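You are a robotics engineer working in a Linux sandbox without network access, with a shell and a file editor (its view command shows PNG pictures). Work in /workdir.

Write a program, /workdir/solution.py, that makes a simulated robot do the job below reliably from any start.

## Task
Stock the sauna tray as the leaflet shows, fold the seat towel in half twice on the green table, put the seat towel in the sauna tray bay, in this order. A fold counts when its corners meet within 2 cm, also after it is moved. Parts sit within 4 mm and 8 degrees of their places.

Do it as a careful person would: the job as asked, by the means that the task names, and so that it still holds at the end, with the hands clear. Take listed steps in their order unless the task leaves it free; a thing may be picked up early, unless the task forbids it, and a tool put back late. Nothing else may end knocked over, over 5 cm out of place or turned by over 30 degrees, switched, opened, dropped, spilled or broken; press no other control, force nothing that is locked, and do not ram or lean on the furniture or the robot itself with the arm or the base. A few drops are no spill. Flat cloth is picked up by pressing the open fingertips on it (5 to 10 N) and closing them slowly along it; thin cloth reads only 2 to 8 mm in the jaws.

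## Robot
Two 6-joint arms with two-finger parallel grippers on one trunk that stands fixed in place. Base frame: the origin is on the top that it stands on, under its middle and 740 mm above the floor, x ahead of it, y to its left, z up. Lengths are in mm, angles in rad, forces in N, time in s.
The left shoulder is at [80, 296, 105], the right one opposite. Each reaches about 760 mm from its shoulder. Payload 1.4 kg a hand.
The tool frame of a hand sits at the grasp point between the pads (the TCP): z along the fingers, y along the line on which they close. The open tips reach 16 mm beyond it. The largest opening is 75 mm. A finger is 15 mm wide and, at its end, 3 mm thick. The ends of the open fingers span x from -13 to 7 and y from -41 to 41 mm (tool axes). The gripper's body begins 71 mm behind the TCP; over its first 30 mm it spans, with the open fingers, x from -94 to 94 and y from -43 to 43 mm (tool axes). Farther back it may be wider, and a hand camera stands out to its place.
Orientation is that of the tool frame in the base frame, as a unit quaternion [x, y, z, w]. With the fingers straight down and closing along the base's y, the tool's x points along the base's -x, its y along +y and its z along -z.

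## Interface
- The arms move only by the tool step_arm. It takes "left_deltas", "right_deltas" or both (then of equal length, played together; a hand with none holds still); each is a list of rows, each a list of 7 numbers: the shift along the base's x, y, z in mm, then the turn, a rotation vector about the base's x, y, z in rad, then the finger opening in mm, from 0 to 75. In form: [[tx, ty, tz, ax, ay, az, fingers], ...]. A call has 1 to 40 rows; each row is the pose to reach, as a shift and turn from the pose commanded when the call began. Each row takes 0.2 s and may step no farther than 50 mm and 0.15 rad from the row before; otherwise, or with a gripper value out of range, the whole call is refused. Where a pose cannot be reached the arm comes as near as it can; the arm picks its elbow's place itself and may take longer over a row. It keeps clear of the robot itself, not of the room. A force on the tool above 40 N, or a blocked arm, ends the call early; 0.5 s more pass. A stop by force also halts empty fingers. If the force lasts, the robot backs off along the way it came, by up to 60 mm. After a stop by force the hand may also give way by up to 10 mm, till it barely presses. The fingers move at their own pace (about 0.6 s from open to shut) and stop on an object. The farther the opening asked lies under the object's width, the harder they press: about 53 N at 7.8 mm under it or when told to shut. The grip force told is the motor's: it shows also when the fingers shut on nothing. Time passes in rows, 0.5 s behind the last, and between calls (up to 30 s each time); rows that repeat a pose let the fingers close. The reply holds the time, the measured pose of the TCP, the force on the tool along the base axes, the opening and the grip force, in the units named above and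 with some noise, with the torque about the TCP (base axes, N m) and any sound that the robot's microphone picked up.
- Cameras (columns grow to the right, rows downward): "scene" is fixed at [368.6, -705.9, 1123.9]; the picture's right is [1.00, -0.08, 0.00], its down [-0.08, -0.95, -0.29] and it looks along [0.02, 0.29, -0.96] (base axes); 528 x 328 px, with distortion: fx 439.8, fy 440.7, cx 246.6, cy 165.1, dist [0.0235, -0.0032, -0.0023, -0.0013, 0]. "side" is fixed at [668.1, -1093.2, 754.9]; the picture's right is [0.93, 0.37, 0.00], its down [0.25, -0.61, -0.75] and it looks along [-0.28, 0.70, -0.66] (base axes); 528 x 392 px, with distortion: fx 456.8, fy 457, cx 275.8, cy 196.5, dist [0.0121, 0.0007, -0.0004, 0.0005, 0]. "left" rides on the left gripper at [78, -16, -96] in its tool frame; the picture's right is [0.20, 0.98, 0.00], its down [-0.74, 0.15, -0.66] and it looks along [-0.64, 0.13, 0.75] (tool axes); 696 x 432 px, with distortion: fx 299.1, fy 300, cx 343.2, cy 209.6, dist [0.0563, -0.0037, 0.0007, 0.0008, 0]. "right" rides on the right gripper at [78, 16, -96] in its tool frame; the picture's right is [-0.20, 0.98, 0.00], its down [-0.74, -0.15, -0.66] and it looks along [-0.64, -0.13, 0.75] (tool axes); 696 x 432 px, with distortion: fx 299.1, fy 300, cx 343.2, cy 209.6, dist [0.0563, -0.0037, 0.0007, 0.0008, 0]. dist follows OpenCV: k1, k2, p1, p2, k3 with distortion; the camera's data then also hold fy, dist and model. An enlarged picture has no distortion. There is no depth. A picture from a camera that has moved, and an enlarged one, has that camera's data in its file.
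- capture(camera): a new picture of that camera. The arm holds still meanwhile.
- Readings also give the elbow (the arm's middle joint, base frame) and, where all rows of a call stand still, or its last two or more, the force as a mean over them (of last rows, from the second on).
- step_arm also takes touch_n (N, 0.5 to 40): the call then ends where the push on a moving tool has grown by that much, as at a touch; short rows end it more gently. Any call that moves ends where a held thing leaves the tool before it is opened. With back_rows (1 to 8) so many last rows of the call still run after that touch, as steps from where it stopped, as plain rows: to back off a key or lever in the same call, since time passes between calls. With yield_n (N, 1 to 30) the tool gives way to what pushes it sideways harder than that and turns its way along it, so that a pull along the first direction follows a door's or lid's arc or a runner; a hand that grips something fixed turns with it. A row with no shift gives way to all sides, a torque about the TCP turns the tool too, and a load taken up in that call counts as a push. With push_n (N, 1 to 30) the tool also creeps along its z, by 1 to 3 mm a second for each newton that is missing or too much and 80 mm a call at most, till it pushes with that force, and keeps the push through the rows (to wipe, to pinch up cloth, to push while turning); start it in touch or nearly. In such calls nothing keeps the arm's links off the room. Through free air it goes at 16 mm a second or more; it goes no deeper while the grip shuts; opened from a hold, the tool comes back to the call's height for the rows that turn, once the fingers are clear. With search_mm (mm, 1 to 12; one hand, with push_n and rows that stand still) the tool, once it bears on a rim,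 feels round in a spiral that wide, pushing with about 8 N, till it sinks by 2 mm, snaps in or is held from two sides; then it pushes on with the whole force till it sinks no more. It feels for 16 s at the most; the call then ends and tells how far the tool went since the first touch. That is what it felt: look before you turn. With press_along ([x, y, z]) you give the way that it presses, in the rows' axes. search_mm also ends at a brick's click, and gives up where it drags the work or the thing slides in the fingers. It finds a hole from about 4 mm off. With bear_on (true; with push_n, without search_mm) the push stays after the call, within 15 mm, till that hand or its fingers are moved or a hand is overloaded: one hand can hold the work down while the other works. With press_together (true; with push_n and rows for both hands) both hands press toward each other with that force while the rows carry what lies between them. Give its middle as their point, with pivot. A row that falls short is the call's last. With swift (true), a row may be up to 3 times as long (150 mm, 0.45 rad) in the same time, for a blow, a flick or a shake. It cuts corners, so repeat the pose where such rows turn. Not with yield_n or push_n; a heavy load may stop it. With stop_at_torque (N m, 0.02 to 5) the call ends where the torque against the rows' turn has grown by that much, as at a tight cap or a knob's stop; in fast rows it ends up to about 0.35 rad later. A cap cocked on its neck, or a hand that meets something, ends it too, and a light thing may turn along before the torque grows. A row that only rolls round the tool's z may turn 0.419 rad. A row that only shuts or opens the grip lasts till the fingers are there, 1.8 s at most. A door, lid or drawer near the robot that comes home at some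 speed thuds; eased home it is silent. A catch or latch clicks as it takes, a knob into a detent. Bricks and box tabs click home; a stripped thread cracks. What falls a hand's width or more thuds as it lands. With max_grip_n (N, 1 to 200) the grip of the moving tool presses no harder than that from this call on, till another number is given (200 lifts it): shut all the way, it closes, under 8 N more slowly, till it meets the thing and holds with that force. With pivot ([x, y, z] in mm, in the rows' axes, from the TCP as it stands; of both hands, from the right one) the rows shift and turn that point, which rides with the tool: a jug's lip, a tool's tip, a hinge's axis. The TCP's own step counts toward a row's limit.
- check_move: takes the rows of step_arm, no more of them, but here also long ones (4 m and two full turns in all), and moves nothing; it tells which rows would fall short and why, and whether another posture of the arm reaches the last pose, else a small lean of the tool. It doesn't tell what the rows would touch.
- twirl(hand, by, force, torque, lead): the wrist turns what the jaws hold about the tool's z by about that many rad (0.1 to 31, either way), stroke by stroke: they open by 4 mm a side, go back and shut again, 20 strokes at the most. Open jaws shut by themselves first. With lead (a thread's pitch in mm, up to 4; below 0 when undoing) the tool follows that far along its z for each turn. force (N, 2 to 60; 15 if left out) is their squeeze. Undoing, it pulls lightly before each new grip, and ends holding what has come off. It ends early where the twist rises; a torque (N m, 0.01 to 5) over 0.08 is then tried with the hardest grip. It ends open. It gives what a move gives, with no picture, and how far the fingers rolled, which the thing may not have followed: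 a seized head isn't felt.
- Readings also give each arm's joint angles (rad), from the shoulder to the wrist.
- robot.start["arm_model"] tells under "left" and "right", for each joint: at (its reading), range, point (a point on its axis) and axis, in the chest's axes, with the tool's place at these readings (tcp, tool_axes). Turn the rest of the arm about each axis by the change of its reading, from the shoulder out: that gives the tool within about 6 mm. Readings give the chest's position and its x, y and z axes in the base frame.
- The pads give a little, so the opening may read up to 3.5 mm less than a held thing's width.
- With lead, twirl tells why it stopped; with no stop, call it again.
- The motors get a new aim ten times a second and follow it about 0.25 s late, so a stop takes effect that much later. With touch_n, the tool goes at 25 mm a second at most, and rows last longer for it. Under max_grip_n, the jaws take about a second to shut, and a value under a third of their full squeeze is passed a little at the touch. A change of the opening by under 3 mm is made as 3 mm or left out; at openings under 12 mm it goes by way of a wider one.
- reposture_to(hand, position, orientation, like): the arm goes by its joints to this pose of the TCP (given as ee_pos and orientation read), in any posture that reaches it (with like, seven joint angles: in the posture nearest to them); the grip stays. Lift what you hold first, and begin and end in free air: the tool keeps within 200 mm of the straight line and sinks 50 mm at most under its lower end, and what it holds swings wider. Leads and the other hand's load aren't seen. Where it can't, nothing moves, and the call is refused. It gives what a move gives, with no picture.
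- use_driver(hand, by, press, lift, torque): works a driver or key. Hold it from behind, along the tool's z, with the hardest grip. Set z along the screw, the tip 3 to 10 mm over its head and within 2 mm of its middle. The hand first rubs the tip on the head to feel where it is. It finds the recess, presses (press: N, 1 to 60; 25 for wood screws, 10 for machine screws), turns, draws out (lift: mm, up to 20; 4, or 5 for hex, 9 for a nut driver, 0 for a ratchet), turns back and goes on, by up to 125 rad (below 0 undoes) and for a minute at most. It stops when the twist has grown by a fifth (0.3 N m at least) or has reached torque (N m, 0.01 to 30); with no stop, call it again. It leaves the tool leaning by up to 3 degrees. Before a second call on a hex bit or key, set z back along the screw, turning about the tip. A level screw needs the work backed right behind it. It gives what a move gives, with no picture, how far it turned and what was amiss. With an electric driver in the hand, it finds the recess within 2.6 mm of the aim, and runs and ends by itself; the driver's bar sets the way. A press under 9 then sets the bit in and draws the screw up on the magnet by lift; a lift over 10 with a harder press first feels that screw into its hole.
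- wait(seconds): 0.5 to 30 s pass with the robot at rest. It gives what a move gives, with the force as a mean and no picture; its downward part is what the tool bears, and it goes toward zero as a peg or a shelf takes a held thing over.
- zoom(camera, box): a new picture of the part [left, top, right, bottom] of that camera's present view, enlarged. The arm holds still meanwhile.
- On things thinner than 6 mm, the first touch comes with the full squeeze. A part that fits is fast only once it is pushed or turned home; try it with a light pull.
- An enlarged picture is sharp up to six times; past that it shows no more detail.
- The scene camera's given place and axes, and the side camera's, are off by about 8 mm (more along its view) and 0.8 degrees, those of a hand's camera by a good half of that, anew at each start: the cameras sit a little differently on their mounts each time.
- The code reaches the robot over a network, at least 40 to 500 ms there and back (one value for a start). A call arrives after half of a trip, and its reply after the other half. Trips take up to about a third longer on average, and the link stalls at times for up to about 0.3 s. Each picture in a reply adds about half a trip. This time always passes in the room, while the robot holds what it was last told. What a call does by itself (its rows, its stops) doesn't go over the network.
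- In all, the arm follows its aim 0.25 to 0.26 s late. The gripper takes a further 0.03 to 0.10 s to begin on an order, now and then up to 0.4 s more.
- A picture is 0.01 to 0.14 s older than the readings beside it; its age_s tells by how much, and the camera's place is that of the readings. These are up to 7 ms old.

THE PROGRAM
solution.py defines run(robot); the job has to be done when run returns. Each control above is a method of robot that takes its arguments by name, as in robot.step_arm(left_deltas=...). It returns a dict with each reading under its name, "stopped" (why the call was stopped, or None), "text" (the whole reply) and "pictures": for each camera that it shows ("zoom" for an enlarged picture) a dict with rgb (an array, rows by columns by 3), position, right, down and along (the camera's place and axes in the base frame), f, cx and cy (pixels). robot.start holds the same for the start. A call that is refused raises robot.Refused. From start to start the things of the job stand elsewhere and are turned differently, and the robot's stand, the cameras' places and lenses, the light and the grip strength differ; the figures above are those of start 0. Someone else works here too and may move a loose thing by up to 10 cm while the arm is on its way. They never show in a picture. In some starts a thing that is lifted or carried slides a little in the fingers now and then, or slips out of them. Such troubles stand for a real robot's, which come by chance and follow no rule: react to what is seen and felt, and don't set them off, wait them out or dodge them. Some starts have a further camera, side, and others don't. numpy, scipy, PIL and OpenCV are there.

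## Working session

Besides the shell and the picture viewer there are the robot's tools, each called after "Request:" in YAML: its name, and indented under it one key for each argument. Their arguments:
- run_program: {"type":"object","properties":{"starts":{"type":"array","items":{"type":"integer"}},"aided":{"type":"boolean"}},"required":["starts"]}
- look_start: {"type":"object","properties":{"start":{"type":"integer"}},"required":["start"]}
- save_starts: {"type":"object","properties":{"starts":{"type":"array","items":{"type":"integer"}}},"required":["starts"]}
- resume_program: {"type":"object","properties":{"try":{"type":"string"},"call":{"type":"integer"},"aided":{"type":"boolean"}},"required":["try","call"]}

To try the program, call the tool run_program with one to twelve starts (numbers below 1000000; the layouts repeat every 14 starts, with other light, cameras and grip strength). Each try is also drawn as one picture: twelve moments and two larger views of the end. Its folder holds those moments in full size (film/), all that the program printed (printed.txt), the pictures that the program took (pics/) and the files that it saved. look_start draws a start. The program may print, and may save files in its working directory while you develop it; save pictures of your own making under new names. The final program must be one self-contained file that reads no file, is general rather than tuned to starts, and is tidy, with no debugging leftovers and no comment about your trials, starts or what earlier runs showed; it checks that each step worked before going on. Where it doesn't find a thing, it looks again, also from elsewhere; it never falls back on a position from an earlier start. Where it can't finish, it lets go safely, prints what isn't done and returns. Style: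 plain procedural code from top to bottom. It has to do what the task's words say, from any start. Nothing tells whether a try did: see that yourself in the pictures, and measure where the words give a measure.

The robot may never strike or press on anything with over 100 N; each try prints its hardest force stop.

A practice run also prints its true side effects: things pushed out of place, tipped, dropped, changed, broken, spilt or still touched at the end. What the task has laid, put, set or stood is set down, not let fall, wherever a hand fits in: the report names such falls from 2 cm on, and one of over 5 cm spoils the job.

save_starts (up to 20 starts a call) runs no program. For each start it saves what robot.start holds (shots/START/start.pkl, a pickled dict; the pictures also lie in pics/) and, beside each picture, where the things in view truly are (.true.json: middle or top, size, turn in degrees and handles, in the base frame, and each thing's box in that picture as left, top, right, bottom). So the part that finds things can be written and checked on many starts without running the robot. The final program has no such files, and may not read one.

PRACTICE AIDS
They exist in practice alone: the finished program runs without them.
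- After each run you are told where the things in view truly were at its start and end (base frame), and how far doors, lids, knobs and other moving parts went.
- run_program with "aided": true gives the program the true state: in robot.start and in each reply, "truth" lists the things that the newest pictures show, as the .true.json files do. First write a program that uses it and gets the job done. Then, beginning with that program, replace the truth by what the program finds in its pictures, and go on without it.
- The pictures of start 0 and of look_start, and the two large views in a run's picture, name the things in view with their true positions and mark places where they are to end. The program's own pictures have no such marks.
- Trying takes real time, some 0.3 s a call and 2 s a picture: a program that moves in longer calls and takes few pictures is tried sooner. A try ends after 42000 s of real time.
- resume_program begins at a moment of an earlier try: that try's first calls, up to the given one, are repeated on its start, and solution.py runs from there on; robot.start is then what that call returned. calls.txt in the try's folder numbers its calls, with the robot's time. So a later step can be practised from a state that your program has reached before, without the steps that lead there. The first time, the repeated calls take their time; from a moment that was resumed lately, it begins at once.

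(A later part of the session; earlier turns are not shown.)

```bash
cd /workdir && cat dev/src/10_geometry.py dev/src/15_body.py dev/src/40_arms.py dev/src/50_planning.py
```

```text
"""Stock the sauna tray, fold the seat towel in half twice and lay it in the tray's bay.

Lengths are in mm, angles in rad. A pose is a 4 x 4 matrix; most helpers also take stacks of them.
"""
from types import SimpleNamespace

import cv2
import numpy as np
from numpy.linalg import inv, norm
from scipy.optimize import least_squares
from scipy.spatial.transform import Rotation


# ---------------------------------------------------------------- poses

def turn(axis, angle):
    """A rotation about x, y or z (axis 0, 1 or 2)."""
    angle = np.asarray(angle, float)
    i, j = (axis + 1) % 3, (axis + 2) % 3
    T = np.zeros(angle.shape + (4, 4))
    T[..., axis, axis] = T[..., 3, 3] = 1
    T[..., i, i] = T[..., j, j] = np.cos(angle)
    T[..., j, i] = np.sin(angle)
    T[..., i, j] = -np.sin(angle)
    return T


def shift(x, y, z):
    point = np.stack(np.broadcast_arrays(x, y, z), -1)
    T = np.tile(np.eye(4), point.shape[:-1] + (1, 1))
    T[..., :3, 3] = point
    return T


def to_pose(vector):
    """The pose for a shift and a rotation vector."""
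    vector = np.asarray(vector, float)
    T = shift(vector[..., 0], vector[..., 1], vector[..., 2])
    T[..., :3, :3] = Rotation.from_rotvec(vector[..., 3:].reshape(-1, 3)).as_matrix().reshape(T[..., :3, :3].shape)
    return T


def to_vector(T):
    rotation = Rotation.from_matrix(T[..., :3, :3].reshape(-1, 3, 3)).as_rotvec()
    return np.concatenate([T[..., :3, 3], rotation.reshape(T.shape[:-2] + (3,))], -1)


def apply(T, points):
    return points @ np.swapaxes(T[..., :3, :3], -1, -2) + T[..., None, :3, 3]


def unit(vector):
    return vector / np.maximum(norm(vector, axis=-1, keepdims=True), 1e-9)


def heading(vector):
    return np.arctan2(vector[..., 1], vector[..., 0])


def grid(*axes):
    """Every combination of the given values, one in a row."""
    return np.stack(np.meshgrid(*axes, indexing="ij"), -1).reshape(-1, len(axes)).astype(float)


def blend(start, end, steps):
    """Poses on the straight line from start to end, both included."""
    share = np.linspace(0, 1, steps + 1)[:, None]
    poses = to_pose(share * to_vector(inv(start) @ end))
    return start @ poses


# ---------------------------------------------------------------- the arms

SIDE = {"left": -1.0, "right": 1.0}
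OTHER = {"left": "right", "right": "left"}
JOINT_LOW = np.array([-2.583, -1.536, 0.5, -1.536, 0.1, -2.059])
JOINT_HIGH = np.array([3.019, 2.059, 3.054, 1.536, 3.04, 2.059])
UPPER_ARM, FOREARM, WRIST_DROP, TOOL_OFFSET = 264.0, (245.0, 60.0), 74.0, (44.0, 166.3)
DOWN = turn(1, np.pi)


def arm_foot(hand):
    return np.array([60.0, -300.0 * SIDE[hand], 105.0])


def links(hand, q):
    """The poses of upper arm, forearm, wrist and tool for the joint angles q."""
    side = SIDE[hand]
    upper = shift(*arm_foot(hand)) @ turn(2, side * q[..., 0]) @ shift(20, 0, 0) @ turn(1, q[..., 1])
    fore = upper @ shift(0, 0, UPPER_ARM) @ turn(1, q[..., 2] - np.pi / 2)
    wrist = fore @ shift(FOREARM[0], 0, FOREARM[1]) @ turn(1, q[..., 3] - np.pi / 2)
    tool = wrist @ shift(0, 0, -WRIST_DROP) @ turn(0, side * (np.pi / 2 - q[..., 4])) @ turn(2, -side * q[..., 5])
    return upper, fore, wrist, tool @ shift(-TOOL_OFFSET[0], 0, -TOOL_OFFSET[1]) @ DOWN


def inverse_kinematics(hand, T):
    """The elbow-up joint angles for a tool pose; NaN where it is out of reach."""
    side = SIDE[hand]
    wrist = T[..., :3, :] @ np.array([-TOOL_OFFSET[0], 0, -TOOL_OFFSET[1], 1]) - arm_foot(hand)
    yaw = heading(wrist)
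    M = turn(2, -yaw) @ T @ DOWN
    pitch = np.arctan2(M[..., 0, 2], M[..., 2, 2])
    sway = np.arcsin(np.clip(M[..., 1, 2], -1, 1))
    roll = np.arctan2(M[..., 1, 0], M[..., 1, 1])
    out = norm(wrist[..., :2], axis=-1) - 20 + WRIST_DROP * np.sin(pitch)
    up = wrist[..., 2] + WRIST_DROP * np.cos(pitch)
    fore = norm(FOREARM)
    cosine = (out ** 2 + up ** 2 - UPPER_ARM ** 2 - fore ** 2) / (2 * UPPER_ARM * fore)
    bend = np.arccos(np.where(abs(cosine) < 1, cosine, np.nan))
    shoulder = np.arctan2(out, up) - np.arctan2(fore * np.sin(bend), UPPER_ARM + fore * np.cos(bend))
    elbow = bend + np.arctan2(FOREARM[1], FOREARM[0])
    return np.stack([side * yaw, shoulder, elbow, pitch - shoulder - elbow + np.pi,
                     np.pi / 2 + side * sway, -side * roll], -1)


def joint_room(q):
    """How far the joints stay from their limits."""
    return np.nan_to_num(np.minimum(q - JOINT_LOW, JOINT_HIGH - q).min(-1), nan=-1.0)


def tool_at(point, yaw, tilt, roll=0.0):
    """Fingers down at a point, tipped forward by tilt towards the heading yaw, then rolled."""
    point = np.asarray(point, float)
    place = shift(point[..., 0], point[..., 1], point[..., 2])
    return place @ turn(2, yaw) @ turn(1, -np.asarray(tilt)) @ turn(2, roll) @ DOWN


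def spheres(start, end, count):
    """Rows of centre and radius along a line."""
    return np.linspace(start, end, count, dtype=float)


def moved(T, balls):
    centres = apply(T, balls[:, :3])
    return np.concatenate([centres, np.broadcast_to(balls[:, 3:], centres.shape[:-1] + (1,))], -1)


def hand_spheres(hand, opening):
    """The convex pieces of a hand in its tool frame, each as rows of centre and radius."""
    slices = [(14, -8, 2, 3), (4, -16, 3, 3), (-8, -27, 5, 4), (-22, -39, 7, 4), (-38, -56, 10, 4), (-55, -82, 13, 4)]
    finger = [spheres((7 - r, opening / 2 + r, z, r), (back + r, opening / 2 + r, z, r), n) for z, back, r, n in slices]
    fingers = [np.vstack(rows) * [1, side, 1, 1] for side in (-1, 1) for rows in (finger[:4], finger[3:])]
    rail = np.c_[grid(np.linspace(-82, -7, 4), np.linspace(-31, 31, 4), [-82]), np.full(16, 15)]
    motor = np.vstack([spheres((-44, 0, -112, 32), (-44, 0, -170, 38), 4), spheres((-80, -14, -108, 17), (-80, 14, -108, 17), 2)])
    camera = np.array([[86, 17 * SIDE[hand], -110, 20.0]])
    return fingers + [rail, motor, camera, spheres((-10, 0, -125, 8), (75, 14 * SIDE[hand], -122, 8), 7)]


# Upper arm, forearm and wrist in their own frames, and the foot that they stand on.
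LINK_SPHERES = [np.vstack([[0, 0, 0, 54], np.c_[grid([0], [-14, 14], np.linspace(38, UPPER_ARM, 7)), np.full(14, 33)]]),
                np.vstack([spheres((0, 0, 0, 45), (60, 0, 60, 42), 3), spheres((100, 0, 60, 38), (245, 0, 60, 40), 5)]),
                np.vstack([spheres((0, 0, 0, 40), (65, 0, -WRIST_DROP, 40), 4), [[25, 0, -WRIST_DROP, 38]]])]
FOOT_SPHERES = spheres((0, 0, -75, 55), (0, 0, 0, 55), 3)


# ---------------------------------------------------------------- the real arms and their cameras

class Trouble(Exception):
    """A step did not work."""


# An arm's errors: offsets of its six joints, a shift of its foot, and shift and turn of its camera on the mount.
ERROR_SPREAD = np.r_[[0.012] * 3, [0.04] * 3, [4] * 3, 4, 4, 7, [0.008] * 3]
MID_POSTURE = np.array([-0.2, 0.07, 1.73, 1.34, 1.57, -0.2])


def foot_shift(hand, errors):
    """The foot's shift, reckoned so that the joints' offsets leave the tool in place in the middle of its reach."""
    drift = links(hand, MID_POSTURE + errors[:6])[3] - links(hand, MID_POSTURE)[3]
    return shift(*errors[6:9] - drift[:3, 3])


def true_links(job, hand, q):
    errors = job.arms[hand].errors
    return foot_shift(hand, errors) @ np.array(links(hand, q + errors[:6]))


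def joints_for(job, hand, T):
    """The joint readings at which the tool truly has this pose."""
    errors = job.arms[hand].errors
    return inverse_kinematics(hand, inv(foot_shift(hand, errors)) @ T) - errors[:6]


def joints_now(job, hand):
    return np.delete(job.reading[hand + "_joint angles"], 2)


def tool_now(job, hand):
    return true_links(job, hand, joints_now(job, hand))[3]


def mount(job, hand):
    return job.arms[hand].mount @ to_pose(job.arms[hand].errors[9:])


def gap(job, hand):
    return job.reading[hand + "_finger_gap"]


def holding(job):
    """Whether the right hand's opening still fits the part that it took."""
    return job.load is not None and job.load.width - 6 < gap(job, "right") < job.load.width + 3


def body_now(job, hand):
    """The convex pieces of an arm as it stands."""
    *arm, tool = true_links(job, hand, joints_now(job, hand))
    pieces = [moved(T, balls) for T, balls in zip(arm, LINK_SPHERES)] + [moved(shift(*arm_foot(hand)), FOOT_SPHERES)]
    return [moved(tool, balls) for balls in hand_spheres(hand, gap(job, hand))] + pieces


def play(job, paths, openings=None, **options):
    """Run paths of joint readings, one row for each posture. Gives why they were stopped, if they were."""
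    count = len(next(iter(paths.values())))
    for first in range(0, count, 20):
        rows = {}
        for hand, path in paths.items():
            start, poses = links(hand, joints_now(job, hand))[3], links(hand, path[first:first + 20])[3]
            fingers = np.broadcast_to((openings or {}).get(hand, job.arms[hand].opening), count)[first:first + 20]
            rows[hand] = np.c_[poses[:, :3, 3] - start[:3, 3], to_vector(poses @ inv(start))[:, 3:], fingers]
            job.arms[hand].opening = fingers[-1]
        lead = int(max(max(norm(row[0, :3]) / 48, norm(row[0, 3:6]) / 0.14) for row in rows.values()))
        ramp = np.c_[np.outer(np.arange(1, lead + 1) / (lead + 1), np.ones(6)), np.ones(lead)]
        deltas = {hand + "_deltas": np.vstack([ramp * row[0], row]).tolist() for hand, row in rows.items()}
        job.reading = job.robot.step_arm(**deltas, **options)
        if job.load and not holding(job):
            raise Trouble(f"the {job.load.name} slipped in the fingers")
        if job.reading["stopped"]:
            return job.reading["stopped"]
    return None


def paced(paths, step):
    """The paths in as many even rows as it takes for no tool to go faster than step in a row."""
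    length = 0
    for hand, path in paths.items():
        poses = links(hand, path)[3]
        moves = to_vector(inv(poses[:-1]) @ poses[1:])
        turns = np.maximum(norm(moves[:, 3:], axis=1), 0.7 * abs(np.diff(path, axis=0)).max(1))
        length = np.maximum(length, np.maximum(norm(moves[:, :3], axis=1), 320 * turns) + 1e-6)
    along = np.r_[0, np.cumsum(length)]
    at = np.linspace(0, along[-1], int(along[-1] / step) + 2)[1:]
    return {hand: np.stack([np.interp(at, along, joint) for joint in path.T], 1) for hand, path in paths.items()}


def reachable(job, hand, poses):
    """The joint path through these tool poses."""
    path = joints_for(job, hand, poses)
    if np.maximum(joint_room(path), joint_room(path + [0, 0, 0.2, 0, 0, 0])).min() < -0.02:
        raise Trouble(f"the {hand} hand can't reach along its way")
    return path


def straight(job, hand, *goals):
    """The joint path that takes the tool along straight lines through these poses."""
    corners = [tool_now(job, hand), *goals]
    return reachable(job, hand, np.vstack([blend(a, b, 12) for a, b in zip(corners, corners[1:])]))


def follow(job, paths, step=30, openings=None):
    """Go along joint paths on which nothing should be met."""
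    stopped = play(job, paced(paths, step), openings)
    if stopped:
        raise Trouble(f"the arm {stopped.split(';')[0]}")


def settle(job, hand, goal, tolerance=0.8, tries=4):
    """Make up for the joints' friction till the tool stands at the goal."""
    for _ in range(tries):
        error = to_vector(inv(goal) @ tool_now(job, hand))
        if max(norm(error[:3]), 80 * norm(error[3:])) < tolerance:
            break
        follow(job, {hand: straight(job, hand, goal)}, 15)


def set_fingers(job, hand, openings, **options):
    openings = np.atleast_1d(openings)
    return play(job, {hand: np.tile(joints_now(job, hand), (len(openings), 1))}, {hand: openings}, **options)


def look(job, camera, points=None):
    """A view from a camera, enlarged on the points if there are any, with its true pose and the robot masked out."""
    if points is None:
        view = make_view(job.robot.capture(camera=camera)["pictures"][camera])
    else:
        whole = job.cameras[camera]
        whole.pose = job.scene_pose if camera == "scene" else tool_now(job, camera) @ mount(job, camera)
        pixels = np.clip(project(whole, points), 0, whole.size)
        half = whole.size / 2 * np.clip((np.ptp(pixels, axis=0) / whole.size).max(), 1 / 6, 1)
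        middle = np.clip((pixels.min(0) + pixels.max(0)) / 2, half, whole.size - half)
        box = np.clip(np.r_[middle - half, middle + half], 0, np.tile(whole.size, 2)).tolist()
        view = make_view(job.robot.zoom(camera=camera, box=box)["pictures"]["zoom"])
    view.pose = job.scene_pose if camera == "scene" else tool_now(job, camera) @ mount(job, camera)
    if points is not None:
        view.scale = view.lens[0, 0] / norm(np.mean(points, 0) - view.pose[:3, 3])
    directions = unit(grid(*[(-1, 0, 1)] * 3))
    for hand in SIDE:
        pieces = body_now(job, hand)
        for balls in pieces[:5] if hand == camera else pieces:
            margin = 1.5 if hand == camera else 10
            hide(view, (balls[:, None, :3] + (balls[:, None, 3:] + margin) * directions).reshape(-1, 3))
    return view


# ---------------------------------------------------------------- keeping clear

def solid(pose, size, radius=0.0):
    """A box with rounded upright edges that stands on the pose."""
    return SimpleNamespace(inverse=inv(pose @ shift(0, 0, size[2] / 2)).astype(np.float32),
                           half=np.float32(size) / 2, radius=np.float32(radius))


def part_solid(name, pose):
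    part = PARTS[name]
    return solid(pose, part.size, part.size[0] / 2 if part.round else 2)


def pocket_pose(job, name):
    return job.tray @ shift(*PARTS[name].pocket, TRAY_FLOOR)


def tray_solids(job):
    """The block with the pockets and the three walls of the bay."""
    width, depth, top = TRAY_SIZE
    wall, block = (width - BAY_SIZE[0]) / 2, depth / 2 + BAY_MIDDLE[1] - BAY_SIZE[1] / 2
    boxes = [(0, (block - depth) / 2, width, block), (0, (depth - wall) / 2, width, wall),
             ((width - wall) / 2, 0, wall, depth), ((wall - width) / 2, 0, wall, depth)]
    return [solid(job.tray @ shift(x, y, 0), (*size, top)) for x, y, *size in boxes]


def ground(job, points):
    """The height of table, bay or pocket block under the points."""
    flat = (points[..., :2] - job.tray[:2, 3]) @ job.tray[:2, :2]
    in_bay = (abs(flat - BAY_MIDDLE) < np.array(BAY_SIZE) / 2).all(-1)
    return np.where(in_bay, TRAY_FLOOR, TRAY_SIZE[2] * (abs(flat) < np.array(TRAY_SIZE[:2]) / 2).all(-1))


def solids_but(job, *names):
    """The room, the tray, the towel and the parts, without the named ones. A lost part may be in its pocket."""
    lying = [name for name in PARTS if not job.load or name != job.load.name]
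    things = {name: part_solid(name, job.poses.get(name, pocket_pose(job, name))) for name in lying}
    things.update(job.fixtures, towel=job.towel)
    return [thing for name, thing in things.items() if thing and name not in names] + tray_solids(job)


def distance(balls, solids):
    """How far each set of spheres stays from the solids."""
    centres = balls[..., :3].reshape(-1, 3).astype(np.float32)
    nearest = np.full(len(centres), 200, np.float32)
    for thing in solids:
        x, y, z = abs(thing.inverse[:3, :3] @ centres.T + thing.inverse[:3, 3:]) - thing.half[:, None]
        x, y = x + thing.radius, y + thing.radius
        flat = np.sqrt(np.maximum(x, 0) ** 2 + np.maximum(y, 0) ** 2) + np.minimum(np.maximum(x, y), 0) - thing.radius
        outside = np.sqrt(np.maximum(flat, 0) ** 2 + np.maximum(z, 0) ** 2)
        nearest = np.minimum(nearest, outside + np.minimum(np.maximum(flat, z), 0))
    return (nearest.reshape(balls.shape[:-1]) - balls[..., 3]).min(-1)


def apart(balls, others):
    """How far each set of spheres stays from another."""
    a, b = balls[..., :3], others[..., :3]
    squares = (a ** 2).sum(-1)[..., None] + (b ** 2).sum(-1)[..., None, :] - 2 * a @ np.swapaxes(b, -1, -2)
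    return (np.sqrt(np.maximum(squares, 0)) - balls[..., 3:] - others[..., None, :, 3]).min((-1, -2))


def own_clearance(job, hand, q, opening, solids, load=None):
    """How far the arm and its load (spheres in the tool's frame) stay from solids and itself; and all its spheres."""
    upper, fore, wrist, tool = true_links(job, hand, np.nan_to_num(q))
    fingers = moved(tool, np.vstack(hand_spheres(hand, opening) + ([] if load is None else [load])))
    base = moved(upper, LINK_SPHERES[0])
    arm = np.concatenate([fingers, moved(fore, LINK_SPHERES[1]), moved(wrist, LINK_SPHERES[2])], -2)
    return np.min([distance(arm, solids), 2 * distance(base[..., 1:, :], solids),
                   apart(fingers, base[..., LINK_SPHERES[0][:, 2] < 180, :]) - 2,
                   apart(fingers, moved(shift(*arm_foot(hand)), FOOT_SPHERES)) + 3,
                   400 * joint_room(q)], 0), np.concatenate([arm, base], -2)


def clearance(job, hand, q, opening, solids, load=None):
    """How far the arm and its load stay from everything, in each posture."""
    room, whole = own_clearance(job, hand, q, opening, solids, load)
    floor = np.minimum(ground(job, whole[..., 0, :]), TRAY_FLOOR)
    other = np.vstack(body_now(job, OTHER[hand])[4:])[::2]
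    return np.min([room, (whole[..., 2] - whole[..., 3]).min(-1) + 6 - floor, apart(whole[..., ::3, :], other) - 15], 0)


def stations(path):
    """Postures along a joint path, closer together near its ends, and about how far the tool has gone at each."""
    along = 350 * np.r_[0, np.cumsum(norm(np.diff(path, axis=0) * [1, 1, 1, 0.7, 0.7, 0.4], axis=1))] + np.linspace(0, 1, len(path))
    near = np.minimum([0, 4, 10, 19, 32], along[-1] * np.arange(5) / 26)
    at = np.r_[near, np.linspace(near[-1], along[-1] - near[-1], 22)[1:-1], along[-1] - near[::-1]]
    return np.c_[np.stack([np.interp(at, along, joint) for joint in path.T], 1), at]


def route(job, hand, start, goal, opening, solids, load=None):
    """A joint path that bends round whatever stands between two postures."""
    share = np.linspace(0, 1, 41)
    line = start + np.sin(share[:, None] * np.pi / 2) ** 2 * (goal - start)
    bends = np.sin(np.pi * np.outer(share, [1, 2, 3]))
    ends = clearance(job, hand, line[[0, -1]], opening, solids, load)
    if ends[1] < -3:
        raise Trouble(f"no room for the {hand} arm at its goal")
    rng, best = np.random.default_rng(0), np.zeros((3, 6))
    for attempt, spread in enumerate([0, 0.06, 0.12, 0.08, 0.04, 0.03] + [0.3, 0.15, 0.08, 0.04] * 5):
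        weights = best * rng.uniform(0.7, 1, (50 if spread else 1, 1, 1))
        weights += spread * rng.normal(size=weights.shape) * [[1], [0.5], [0.3]]
        weights[0] = best
        paths = np.array([stations(path) for path in line + bends @ weights])
        paths, gone = paths[..., :6], paths[..., 6]
        wanted = np.minimum(np.minimum(ends[0] + 0.25 * gone, ends[1] + 0.25 * (gone[:, -1:] - gone)), 28)
        room = clearance(job, hand, paths, opening, solids, load)
        lack = np.maximum(wanted - room, 0) + 3 * np.maximum(np.minimum(wanted, 8) - room, 0)
        tool = true_links(job, hand, paths)[3][..., :3, 3]
        risk = np.maximum(tool[..., 2] - 320, 0) / 10 + (0 if load is None else np.maximum(40 - on_table(job, tool), 0) / 5)
        i = ((lack ** 2 + risk ** 2).sum(1) + 300 * (weights ** 2).sum((1, 2))).argmin()
        best, enough = weights[i], 25 if attempt == 0 else 6 if attempt == 25 else 16
        if (attempt == 0 or attempt % 4 == 1 < attempt) and (room[i] > np.minimum(wanted[i] - 4, enough)).all():
            if clearance(job, hand, paced({hand: paths[i]}, 8)[hand], opening, solids, load).min() > min(*ends, 8) - 2.5:
                return paths[i]
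    raise Trouble(f"no free way for the {hand} arm")


def travel(job, hand, goal, opening=None, load=None):
    """Take the arm to a posture; an opening is made on the way."""
    wide = max(gap(job, hand), opening or 0)
    path = route(job, hand, joints_now(job, hand), goal, wide, solids_but(job), load)
    follow(job, {hand: path}, 33, None if opening is None else {hand: opening})


def viewpoints(job, hand, point, near, far, steep=False):
    """Postures, in no order, in which the hand is well clear and its camera sees a point past the fingers."""
    low, high = [-0.7, -0.6, -1.1, near, -0.3, -0.5], [0.7, 1.0, 1.1, far, 0.3, -0.2]
    if steep:
        low, high = [-0.7, -0.6, -1.9, near, -0.55, -0.45], [0.7, 1.2, 1.9, far, 0.55, -0.2]
    yaw, tilt, roll, reach, column, row = np.random.default_rng(1).uniform(low, high, (12000 if steep else 2500, 6)).T
    tools = tool_at(np.zeros((len(yaw), 3)), heading(point - arm_foot(hand)) + yaw, tilt, roll)
    sight_line = reach[:, None] * unit(np.c_[column, row, np.ones(len(row))])
    tools[:, :3, 3] = point - apply(tools @ mount(job, hand), sight_line[:, None])[:, 0]
    q = joints_for(job, hand, tools)
    slope = ((tools @ mount(job, hand))[:, 2, 3] - point[2]) / reach
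    usable = (joint_room(q) > 0.1) & (q[:, 1] > -0.6) & (tools[:, 2, 3] > 140)
    q = q[usable][np.argsort(-slope[usable])[:400 if steep else None]]
    room = clearance(job, hand, q, 75, solids_but(job))
    q = q[room > np.clip(room.max(initial=0) - 8, 10, 35)]
    if not len(q):
        raise Trouble(f"the {hand} camera can't get a view")
    return q


def nearest(postures, q):
    return postures[abs(postures - q).max(1).argmin()]
```

```bash
cd /workdir && cat dev/src/60_survey.py && cat dev/looks.py dev/sum.sh dev/ed.py dev/build.sh && cat runs/028_start2/log.txt | cut -c1-200
```

```text
# ---------------------------------------------------------------- finding things

PARKED = {"right": np.array([-2.3, -0.2, 1.4, 1.0, 1.57, 0.0]), "left": np.array([0.75, -0.85, 1.8, 1.3, 1.57, 0.0])}
HEADINGS = np.arange(24) * np.pi / 12


def level(pose):
    """The pose set upright on the table."""
    return shift(pose[0, 3], pose[1, 3], 0) @ turn(2, heading(pose[:3, 0]))


def middle_of(thing, pose):
    return apply(pose, np.array([[0, 0, thing.size[2] / 2]]))[..., 0, :]


def around(thing, pose, margin):
    """The corners of a box that encloses the thing with a margin."""
    return apply(pose, grid([-1, 1], [-1, 1], [-1, 1]) * (thing.size / 2 + margin) + [0, 0, thing.size[2] / 2])


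def resting_doubt(thing, pose, sideways, yaw):
    return doubt_about(pose, shift(*middle_of(thing, pose)), (sideways, sideways, 0.8), (0.006, 0.006, yaw))


def distinct(thing, poses, scores, spacing, count):
    """The best few of the poses that differ from one another by the spacing or more."""
    poses, chosen = poses[np.argsort(-scores)], []
    while len(poses) and len(chosen) < count:
        chosen.append(poses[0])
        poses = poses[norm(around(thing, poses, 0) - around(thing, poses[0], 0), axis=2).max(1) > spacing]
    return chosen


def merit(found):
    return found.colour + found.share


def hide_parts(job, view, behind=None):
    """Mask the known parts, or only those that stand nearer to the camera than the given pose."""
    covered = SimpleNamespace(**vars(view))
    covered.hidden = view.hidden.copy()
    for name, pose in job.poses.items():
        if behind is None or norm((pose - view.pose)[:2, 3]) < norm((behind - view.pose)[:2, 3]) - 1:
            for piece in PARTS[name].pieces:
                hide(covered, apply(pose, piece))
    return covered


def find_tray(job):
    """The tray's pose as the scene camera sees it."""
    view = look(job, "scene")
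    centre = unproject(view, cv2.minMaxLoc(cv2.GaussianBlur(likeness(view, "tray"), (0, 0), 20))[3], 0)
    x, y, yaw = grid(np.arange(-75, 76, 15), np.arange(-75, 76, 15), HEADINGS).T
    poses = shift(centre[0] + x, centre[1] + y, 0) @ turn(2, yaw)
    pose = poses[colour_scores(view, TRAY, poses, 3).argmax()]
    view = hide_parts(job, look(job, "scene", around(TRAY, pose, 40)))
    found = locate(view, TRAY, pose, doubt_about(pose, view.pose, 6, 0.012) + resting_doubt(TRAY, pose, 12, 0.08))
    if found.share < 0.55:
        raise Trouble("the tray is not to be seen")
    return found.pose


def note_room(job, view):
    """Add what the view shows of the table's top and of the wall at its edge."""
    green = cv2.morphologyEx(np.uint8((likeness(view, "table") > 0.6) & (view.hidden == 0)), cv2.MORPH_OPEN, np.ones((7, 7)))
    wall = cv2.morphologyEx(np.uint8(likeness(view, "wall") > 0.7) & np.uint8(view.colour[..., 0] > 0.68), cv2.MORPH_OPEN, np.ones((3, 3)))
    pixels = np.argwhere(green - cv2.erode(green, None))[:, ::-1]
    points = unproject(view, pixels, 0)[:, :2]
    close = (norm(points, axis=1) < 1300) & (norm(points - view.pose[:2, 3], axis=1) < 2.5 * view.pose[2, 3])
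    walled = cv2.dilate(wall, np.ones((15, 15)))[pixels[:, 1], pixels[:, 0]] > 0
    job.table = cv2.convexHull(np.vstack([job.table, points[close]]).astype(np.float32))[:, 0]
    job.wall_foot = np.vstack([job.wall_foot, points[close & walled & (norm(points, axis=1) < 850)]])
    if len(job.wall_foot) > 30:
        foot = np.unique(np.round(job.wall_foot / 5), axis=0) * 5
        a, b = foot[np.random.default_rng(0).integers(len(foot), size=(2, 200))]
        across = unit(b - a + 0.1)[:, ::-1] * [1, -1]
        near = abs(foot @ across.T - (a * across).sum(1)) < 10
        dx, dy, x, y = cv2.fitLine(np.float32(foot[near[:, near.sum(0).argmax()]]), cv2.DIST_L2, 0, 0.01, 0.01)[:, 0]
        along = np.array([dx, dy]) * np.sign(dx * y - dy * x)
        job.fixtures["wall"] = solid(shift(x, y, -100) @ turn(2, heading(along)) @ shift(0, 200, 0), (4000, 400, 2000))


def on_table(job, points):
    """How far inside the table's known top the points lie."""
    outward = unit(np.roll(job.table, -1, 0) - job.table)[:, ::-1] * [1, -1]
    return ((job.table * outward).sum(1) - points[..., :2] @ outward.T).min(-1)


def find_leaflet(job, view):
    x, y, yaw = grid(np.arange(-200, 1100, 30), np.arange(-900, 900, 30), HEADINGS).T
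    poses = shift(x, y, 0) @ turn(2, yaw) @ turn(0, LEAFLET_LEAN)
    white = sample(cv2.blur(likeness(view, "paper"), (25, 25)), project(view, middle_of(LEAFLET, poses))[:, None])[:, 0]
    facing = (unit(poses[:, :2, 3] - job.tray[:2, 3]) * unit(poses[:, :2, 1])).sum(1)
    poses = poses[(white > 0.3) & (on_table(job, poses[:, :2, 3]) > 0) & (facing > 0.3)]
    found = max((locate(view, LEAFLET, pose, resting_doubt(LEAFLET, pose, 15, 0.1))
                 for pose in distinct(LEAFLET, poses, colour_scores(view, LEAFLET, poses, 2), 60, 4)), key=merit, default=None)
    if not found or found.colour < 0.3:
        raise Trouble("the leaflet is not to be seen")
    job.leaflet = found.pose
    job.fixtures["leaflet"] = solid(found.pose @ shift(0, 40, -30), LEAFLET.size + [0, 80, 30])


def stances(part):
    """The ways in which a part can stand or lie with its middle over the origin."""
    lying = [turn(0, np.pi / 2) @ turn(2, k * np.pi / 2) for k in range(1 if part.round else 4 // len(part.turns))]
    poses = [turn(2, HEADINGS[:24 // len(part.turns)])]
    for T in lying:
        poses.append(shift(0, 0, abs(T[2, :3]) @ part.size / 2) @ turn(2, HEADINGS) @ T @ shift(0, 0, -part.size[2] / 2))
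    return np.vstack(poses)


def candidates(job, view, name, places):
    """Likely poses of a part at some of these places, and their scores."""
    part = PARTS[name]
    places = np.c_[places[:, :2], ground(job, places)]
    others = [part_solid(other, pose) for other, pose in job.poses.items() if other != name] + list(job.fixtures.values())
    places = places[distance(np.c_[places + [0, 0, 9], np.zeros(len(places))][:, None], others) > 8]
    alike = np.max([likeness(view, list(COLOURS)[int(i)]) for i in set(part.skin[:, 7])], 0) * (1 - view.hidden)
    poses = (shift(*places.T)[:, None] @ stances(part)).reshape(-1, 4, 4)
    poses = poses[sample(cv2.blur(alike, (3, 3)), project(view, middle_of(part, poses))[:, None])[:, 0] > 0.4]
    poses = poses[np.argsort(-colour_scores(view, part, poses, 8))[:1200]]
    return poses, colour_scores(view, part, poses) + 0.05 * (poses[:, 2, 2] > 0.5)


def places_round(point, reach, step):
    offsets = np.arange(-reach, reach + 1, step)
    return grid(point[0] + offsets, point[1] + offsets, [0])


def find_near(job, view, name, point, reach):
    """The best sighting of a part within reach of a point, or None."""
    part = PARTS[name]
    poses, scores = candidates(job, view, name, places_round(point, reach, 4 if reach < 30 else 8))
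    sightings = [locate(view, part, pose, resting_doubt(part, pose, 3, 0.12)) for pose in distinct(part, poses, scores, 12, 4)]
    return max(sightings, key=merit, default=None)


def find_parts(job, camera):
    """Look all over the table for the parts whose places are not known; a doubtful sighting is kept as a hint."""
    places = places_round((400, -200), 650, 8)
    places = places[(on_table(job, places) > 0) & (norm(places - arm_foot("right"), axis=1) < 720)]
    whole = hide_parts(job, look(job, camera))
    places = places[norm(places - whole.pose[:3, 3], axis=1) < 2.2 * whole.pose[2, 3]]
    pixels = project(whole, places + [0, 0, 20])
    busy = sample(likeness(whole, "table") + whole.hidden, pixels[:, None], 1)[:, 0] < 0.3
    busy &= distance(np.c_[places + [0, 0, 20], np.zeros(len(places))][:, None], list(job.fixtures.values())) > 0
    tile_size = whole.size / (4.5 if camera == "scene" else 2)
    tiles, views = np.floor(pixels / tile_size), []
    for tile in np.unique(tiles[busy], axis=0):
        if (tiles[busy] == tile).all(1).sum() > 3:
            view = look(job, camera, unproject(whole, (tile + grid([-0.3, 1.3], [-0.3, 1.3])) * tile_size, 20))
            hide(view, around(LEAFLET, job.leaflet, 5))
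            views.append((view, places[(tiles == tile).all(1)]))
    for name in reversed(PARTS):
        if name in job.poses or not views:
            continue
        part, best, best_score = PARTS[name], None, 0
        poses, scores = map(np.concatenate, zip(*[candidates(job, view, name, spots) for view, spots in views]))
        for pose in distinct(part, poses, scores, 1.2 * part.size[2], 7):
            close = hide_parts(job, look(job, camera, around(part, pose, 30)), pose)
            found = find_near(job, close, name, middle_of(part, pose), 16)
            score = merit(found) - 0.12 * (ground(job, middle_of(part, found.pose)) > 0) if found else 0
            if score > best_score:
                best, best_score = found.pose, score
            if best_score > 1.18:
                break
        if best_score > 1.0:
            job.poses[name] = best
        elif best_score > 0.7 and camera == "scene":
            job.hints.append(middle_of(part, best))


def towel_mask(job, view):
    """The pixels of the towel, the patch of beige and blue on the table that has the most blue in it; and of the table."""
    view = hide_parts(job, view)
    hide(view, around(TRAY, job.tray, 3))
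    hide(view, around(LEAFLET, job.leaflet, 12))
    red, blue, light = cv2.split(view.colour)
    ground = unproject(view, np.dstack(np.meshgrid(*map(np.arange, view.size)))[::4, ::4], 0)
    inside = cv2.resize(np.float32(on_table(job, ground)), view.hidden.shape[::-1]) > 0
    green, usable = red + blue < 0.17 - 0.15 * np.minimum(light, 0), inside & (view.hidden == 0)
    cloth = ~green & (light > -0.85) & usable
    size = 2 * int(1.5 * view.scale) + 3
    count, labels = cv2.connectedComponents(cv2.morphologyEx(np.uint8(cloth), cv2.MORPH_OPEN, np.ones((size, size))))
    stripes = np.bincount(labels.ravel(), (np.clip(blue - red - 0.1, 0, 0.3) * (labels > 0)).ravel(), count)
    if stripes.max() < 30 * view.scale ** 2:
        raise Trouble("the towel is not to be seen")
    outlines = cv2.findContours(np.uint8(labels == stripes.argmax()), cv2.RETR_EXTERNAL, cv2.CHAIN_APPROX_NONE)[0]
    return cv2.fillPoly(np.zeros_like(view.hidden), outlines, 1), np.uint8(green & usable)


def see_towel(job, camera):
    """An enlarged view of the towel, and its pixels in it."""
    view = look(job, camera)
    points = unproject(view, np.argwhere(towel_mask(job, view)[0])[:, ::-1], 0)
    view = look(job, camera, grid(*zip(points.min(0) - [70, 70, 0], points.max(0) + [70, 70, 0])))
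    return view, towel_mask(job, view)[0]


def note_towel(job):
    """Note the heap of the towel as a thing to keep clear of."""
    view, mask = see_towel(job, "scene")
    points = unproject(view, np.argwhere(mask)[:, ::-1], 20)
    (x, y), size, degrees = cv2.minAreaRect(np.float32(points[:, :2]))
    job.towel = solid(shift(x, y, 0) @ turn(2, np.radians(degrees)), (size[0] - 15, size[1] - 15, 50), min(size) / 2 - 8)


def fit_arm(job, hand, sightings, tray_spread):
    """Fit the arm's errors, and the tray's place within its spread, to the hand camera's sightings of the tray."""
    q, seen, weights = (np.array(column) for column in zip(*sightings))
    arm, spread = job.arms[hand], np.r_[ERROR_SPREAD, tray_spread]

    def misfit(x):
        arm.errors, (dx, dy, yaw) = np.split(x * spread, [15])
        tray = job.tray @ shift(dx, dy, 0) @ turn(2, yaw)
        off = (weights @ to_vector(inv(tray) @ true_links(job, hand, q)[3] @ mount(job, hand) @ seen)[..., None])[..., 0]
        return np.r_[(off / (1 + (off ** 2).sum(1, keepdims=True) / 20) ** 0.25).ravel(), x]

    result = least_squares(misfit, np.zeros(18))
    good = norm(misfit(result.x)[:-18].reshape(-1, 6), axis=1) < 4.5
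    dx, dy, yaw = result.x[15:] * tray_spread
    return job.tray @ shift(dx, dy, 0) @ turn(2, yaw), good.sum()


def tour(job, hand, postures, count):
    """Stop in turn at so many of the postures, as unlike each other as can be."""
    chosen = [nearest(postures, joints_now(job, hand))]
    while len(chosen) < count:
        chosen.append(postures[norm(postures[:, None] - chosen, axis=2).min(1).argmax()])
    while chosen:
        travel(job, hand, chosen.pop(norm(chosen - joints_now(job, hand), axis=1).argmin()), 75)
        yield joints_now(job, hand)


def calibrate(job):
    """Learn where the right hand truly is by looking at the tray from many sides. Gives the tray's pose that fits best."""
    sightings, tray, good = [], job.tray, 0
    for q in tour(job, "right", viewpoints(job, "right", apply(job.tray, np.array([[0, -50, 30]]))[0], 280, 420), 9):
        view = hide_parts(job, look(job, "right", around(TRAY, tray, 60)))
        found = locate(view, TRAY, tray, doubt_about(tray, view.pose, *((12, 0.055) if good < 4 else (6, 0.015))))
        if found.share > 0.55:
            doubt = 4 * inv(found.information + 1e-6 * np.eye(6)) + doubt_about(tray, view.pose, 0.7, 0.002)
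            sightings.append((q, inv(view.pose) @ found.pose, inv(np.linalg.cholesky(doubt))))
            tray, good = fit_arm(job, "right", sightings, np.array([15, 15, 0.015]))
    if good < 6:
        raise Trouble("the right camera's views of the tray do not agree")
    return tray


def landmarks(view):
    """The rays, in the camera's frame, of the picture's distinctive points, and what each looks like."""
    free = 1 - cv2.dilate(view.hidden, np.ones((25, 25)))
    keys, looks = cv2.SIFT_create(contrastThreshold=0.015).detectAndCompute(np.uint8(view.rgb.mean(2)), free)
    if len(keys) < 2:
        return np.zeros((2, 3)), np.zeros((2, 128))
    flat = (np.array([key.pt for key in keys]) - view.lens[:2, 2]) / view.lens.diagonal()[:2]
    return unit(np.c_[flat, np.ones(len(flat))]), np.sqrt(looks / looks.sum(1, keepdims=True))


def match_arms(job, shots):
    """Fit the left arm's errors so that rays to the same landmark meet. A shot is a hand, its joints and landmarks."""
    pairs = []
    for i, j in zip(*np.triu_indices(len(shots), 1)):
        (rays, looks), (other_rays, other_looks) = shots[i][2], shots[j][2]
        unlike = 2 - 2 * looks @ other_looks.T
        best, (first, second) = unlike.argmin(1), np.sort(unlike, 1)[:, :2].T
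        sure = (first < 0.6 * second) & (unlike.argmin(0)[best] == np.arange(len(best)))
        pairs.append(np.c_[np.tile([i, j], (len(best), 1)), rays, other_rays[best]][sure])
    pairs, right = np.vstack(pairs), job.arms["right"].errors
    which, rays = pairs[:, :2].astype(int), pairs[:, 2:].reshape(-1, 2, 3, 1)

    def misses(x):
        job.arms["left"].errors, job.arms["right"].errors = x[:15] * ERROR_SPREAD, right + 0.15 * x[15:] * ERROR_SPREAD
        cameras = np.array([true_links(job, hand, q)[3] @ mount(job, hand) for hand, q, _ in shots])[which]
        turned = (cameras[..., :3, :3] @ rays)[..., 0]
        normals = np.cross(unit(np.diff(cameras[..., :3, 3], axis=1)), turned)
        return (normals[:, 0] * turned[:, 1]).sum(1) / np.sqrt((normals ** 2).sum((1, 2)) + 1e-3)

    def misfit(x, scale):
        off = misses(x) / scale
        return np.r_[np.sign(off) * np.sqrt(np.log1p(off ** 2) / 2), x]

    x = np.zeros(30)
    for scale in (0.05, 0.015, 0.004):
        x = least_squares(misfit, x, args=(scale,), max_nfev=15).x
    across = np.array([hand for hand, *_ in shots])[which]
    agreeing = (abs(misses(x)) < 0.006)[across[:, 0] != across[:, 1]]
    return agreeing.sum() > max(80, 0.4 * len(agreeing))


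def calibrate_left(job, point):
    """Learn where the left hand truly is from what both cameras see round a point."""
    shots = []
    for reach in (380, 450):
        for hand, count in (("right", 4), ("left", 7)):
            for q in tour(job, hand, viewpoints(job, hand, point, reach - 100, reach + 100, True), count):
                shots.append((hand, q, landmarks(look(job, hand))))
            park(job, hand)
        if match_arms(job, shots):
            return
    raise Trouble("the two hand cameras do not agree")


def shift_world(job, change):
    """Correct all that the scene camera has found by the same small move."""
    job.tray, job.leaflet, job.scene_pose = change @ [job.tray, job.leaflet, job.scene_pose]
    job.poses = {name: change @ pose for name, pose in job.poses.items()}
    job.table, job.wall_foot = (points @ change[:2, :2].T + change[:2, 3] for points in (job.table, job.wall_foot))
    for name, thing in dict(job.fixtures, towel=job.towel).items():
        if name not in ("trunk", "mast"):
            thing.inverse = np.float32(thing.inverse @ inv(change))


def survey(job):
    """Find tray, room and parts with the scene camera; the tray then serves to correct that camera's pose."""
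    seen = find_tray(job)
    job.tray = level(seen)
    job.scene_pose = job.tray @ inv(seen) @ job.scene_pose
    job.table, job.wall_foot = np.zeros((0, 2)), np.zeros((0, 2))
    view = look(job, "scene")
    note_room(job, view)
    find_leaflet(job, view)
    find_parts(job, "scene")
    note_towel(job)


def begin(robot):
    job = SimpleNamespace(robot=robot, reading=robot.start, arms={}, cameras={}, poses={}, fixtures={},
                          stocked=[], barred=[], hints=[], load=None, towel=None, rng=np.random.default_rng(0))
    for camera in ("scene", *SIDE):
        job.cameras[camera] = make_view(robot.capture(camera=camera)["pictures"][camera])
    job.scene_pose = job.cameras["scene"].pose
    for hand in SIDE:
        given = inv(links(hand, joints_now(job, hand))[3]) @ job.cameras[hand].pose
        job.arms[hand] = SimpleNamespace(errors=np.zeros(15), mount=given, opening=75.0)
    job.fixtures.update(trunk=solid(np.eye(4), (110, 110, 110), 55), mast=solid(np.eye(4), (60, 60, 2000), 30))
    return job


def rise(job, hand):
    """Lift the hand straight out of the things on the table, tipping it forward to reach that high."""
    tool = tool_now(job, hand)
    outward = turn(2, heading(tool[:3, 3] - arm_foot(hand)))
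    lifted = outward @ turn(1, -0.9) @ inv(outward) @ tool
    lifted[:3, 3] = tool[:3, 3] + [0, 0, 150]
    follow(job, {hand: straight(job, hand, lifted)})
# looks.py run cols width first last [camera]: montage of overlays with true towel corners
exec(open('/workdir/dev/load.py').read())
R=Replay(sys.argv[1]);a,b=int(sys.argv[4]),int(sys.argv[5])
ns=[n for n,e in R.looks.items() if a<=n<=b and (len(sys.argv)<7 or e[2] in sys.argv[6])]
ims=[]
for n in ns:
    v=R.view(n); im=bgr(v); t=R.truth(n).get('seat towel')
    for e in R.rec['events']:
        if e[1]==n and e[0]=='outline':
            dots(im,project(v,e[2][e[2][:,3]>.5,:3][::2]),(0,255,255)); dots(im,project(v,e[2][e[2][:,3]<=.5,:3][::2]),(255,0,255))
        if e[1]==n and e[0]=='corner':
            c=e[2]; P=project(v,np.vstack([c.point,c.point+c.edges*c.runs[:,None]])).astype(int)
            for k in (1,2): cv2.line(im,tuple(P[0].tolist()),tuple(P[k].tolist()),(0,255,0) if c.square else (255,255,255),1)
    if t and 'own_corners' in t:
        for i,p in enumerate(project(v,np.array(t['own_corners']))):
            if abs(p).max()<3000: dots(im,p,(0,0,255),3); cv2.putText(im,str(i),(int(p[0])+4,int(p[1])-4),0,.6,(0,0,255),2)
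    ims.append(im)
mont(ims,int(sys.argv[2]),int(sys.argv[3]),'/workdir/tmp/m.png',['%d %s'%(n,R.looks[n][2]) for n in ns])
#!/bin/sh
for f in /workdir/runs/$1_start*/log.txt; do echo "== $f"; grep -E "${2:-TIP|relay|CRASH|SAY|END|seated.*False}" $f | grep -v "  step" | cut -c1-${3:-150}; done
def edit(p,*pairs):
    p='/workdir/dev/src/'+p if '/' not in p else p; s=open(p).read()
    for a,b in pairs:
        assert a in s,(p,a)
        s=s.replace(a,b)
    open(p,'w').write(s)
def swap(p,start,end,new):
    p='/workdir/dev/src/'+p; s=open(p).read()
    a=s.index(start); b=s.index(end,a+1) if end else len(s)
    open(p,'w').write(s[:a]+new+s[b:])
#!/bin/sh
# build.sh [extra files]: sources + hooks -> solution.py
cd /workdir; cat dev/src/*.py "$@" dev/hooks.py > solution.py; python -c "import ast;ast.parse(open('solution.py').read())"
325 t573 TRAIL left
326 t577   step l 17 d -1.6 -0.7 38.0 at 266 -28 60 F 1 -1 -0 gap 2.2 55.8  
327 t582   step l 20 d 16.9 -182.2 421.4 at 284 -207 479 F -1 3 -1 gap 2.2 56.3  
328 t583   step l 3 d 2.4 -40.1 41.0 at 286 -248 518 F -0 -1 -0 gap 2.2 55.7  
329 t588   step l 20 d -7.6 271.2 -186.1 at 275 21 336 F 1 -2 1 gap 2.2 56.0  
330 t591   step l 13 d -10.3 172.7 -131.2 at 265 195 205 F 0 0 0 gap 2.2 56.5  
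331 t591 PEEK  TRUE 371 -2 13 | 232 -154 3 | 264 87 3 | 269 201 185 open 0.4
331 t591 TAKE_FLANK right
332 t596   step r 20 d 509.1 177.1 0.6 at 340 -380 336 F 0 -0 0 gap 75.1 0.2  
333 t600   step r 12 d -156.6 319.2 7.1 at 184 -61 343 F 0 0 1 gap 75.1 0.1  
334 t600  outline right 472 TRUE 371 -2 13 | 232 -154 3 | 264 87 3 | 269 201 185 open 0.4
334 t600  corner 262 -160 BLUNT 116 runs [12 56] true#1 err 29.8 -5.5 -1.0
335 t604   step r 16 d 176.3 43.2 -274.0 at 357 -17 69 F 2 1 1 gap 44.0 0.0  
335 t604 PINCH right
336 t606   step r 5 d 17.7 -11.2 -35.3 at 377 -28 35 F 0 0 0 gap 44.0 0.2  
337 t607   step r 1 d -1.8 -0.0 -0.5 at 376 -28 32 F 1 1 0 gap 44.0 0.1  
338 t609   step r 6 d 0.0 0.0 0.0 at 376 -28 20 F 2 2 11 gap 44.0 0.0 {'push_n': 7} 
339 t612   step r 11 d -15.5 11.2 -0.0 at 365 -19 20 F 1 -2 7 gap 0.0 43.0 {'max_grip_n': 200, 'push_n': 7} 
339 t612 CRASH <run_path>.Trouble: the fingers missed the towel < 1816, in pinch < 1892, in take_flank < 1935, in _main < 2049, in run < Traceback (most recent call last):
339 t612 END cpu 0 8
```

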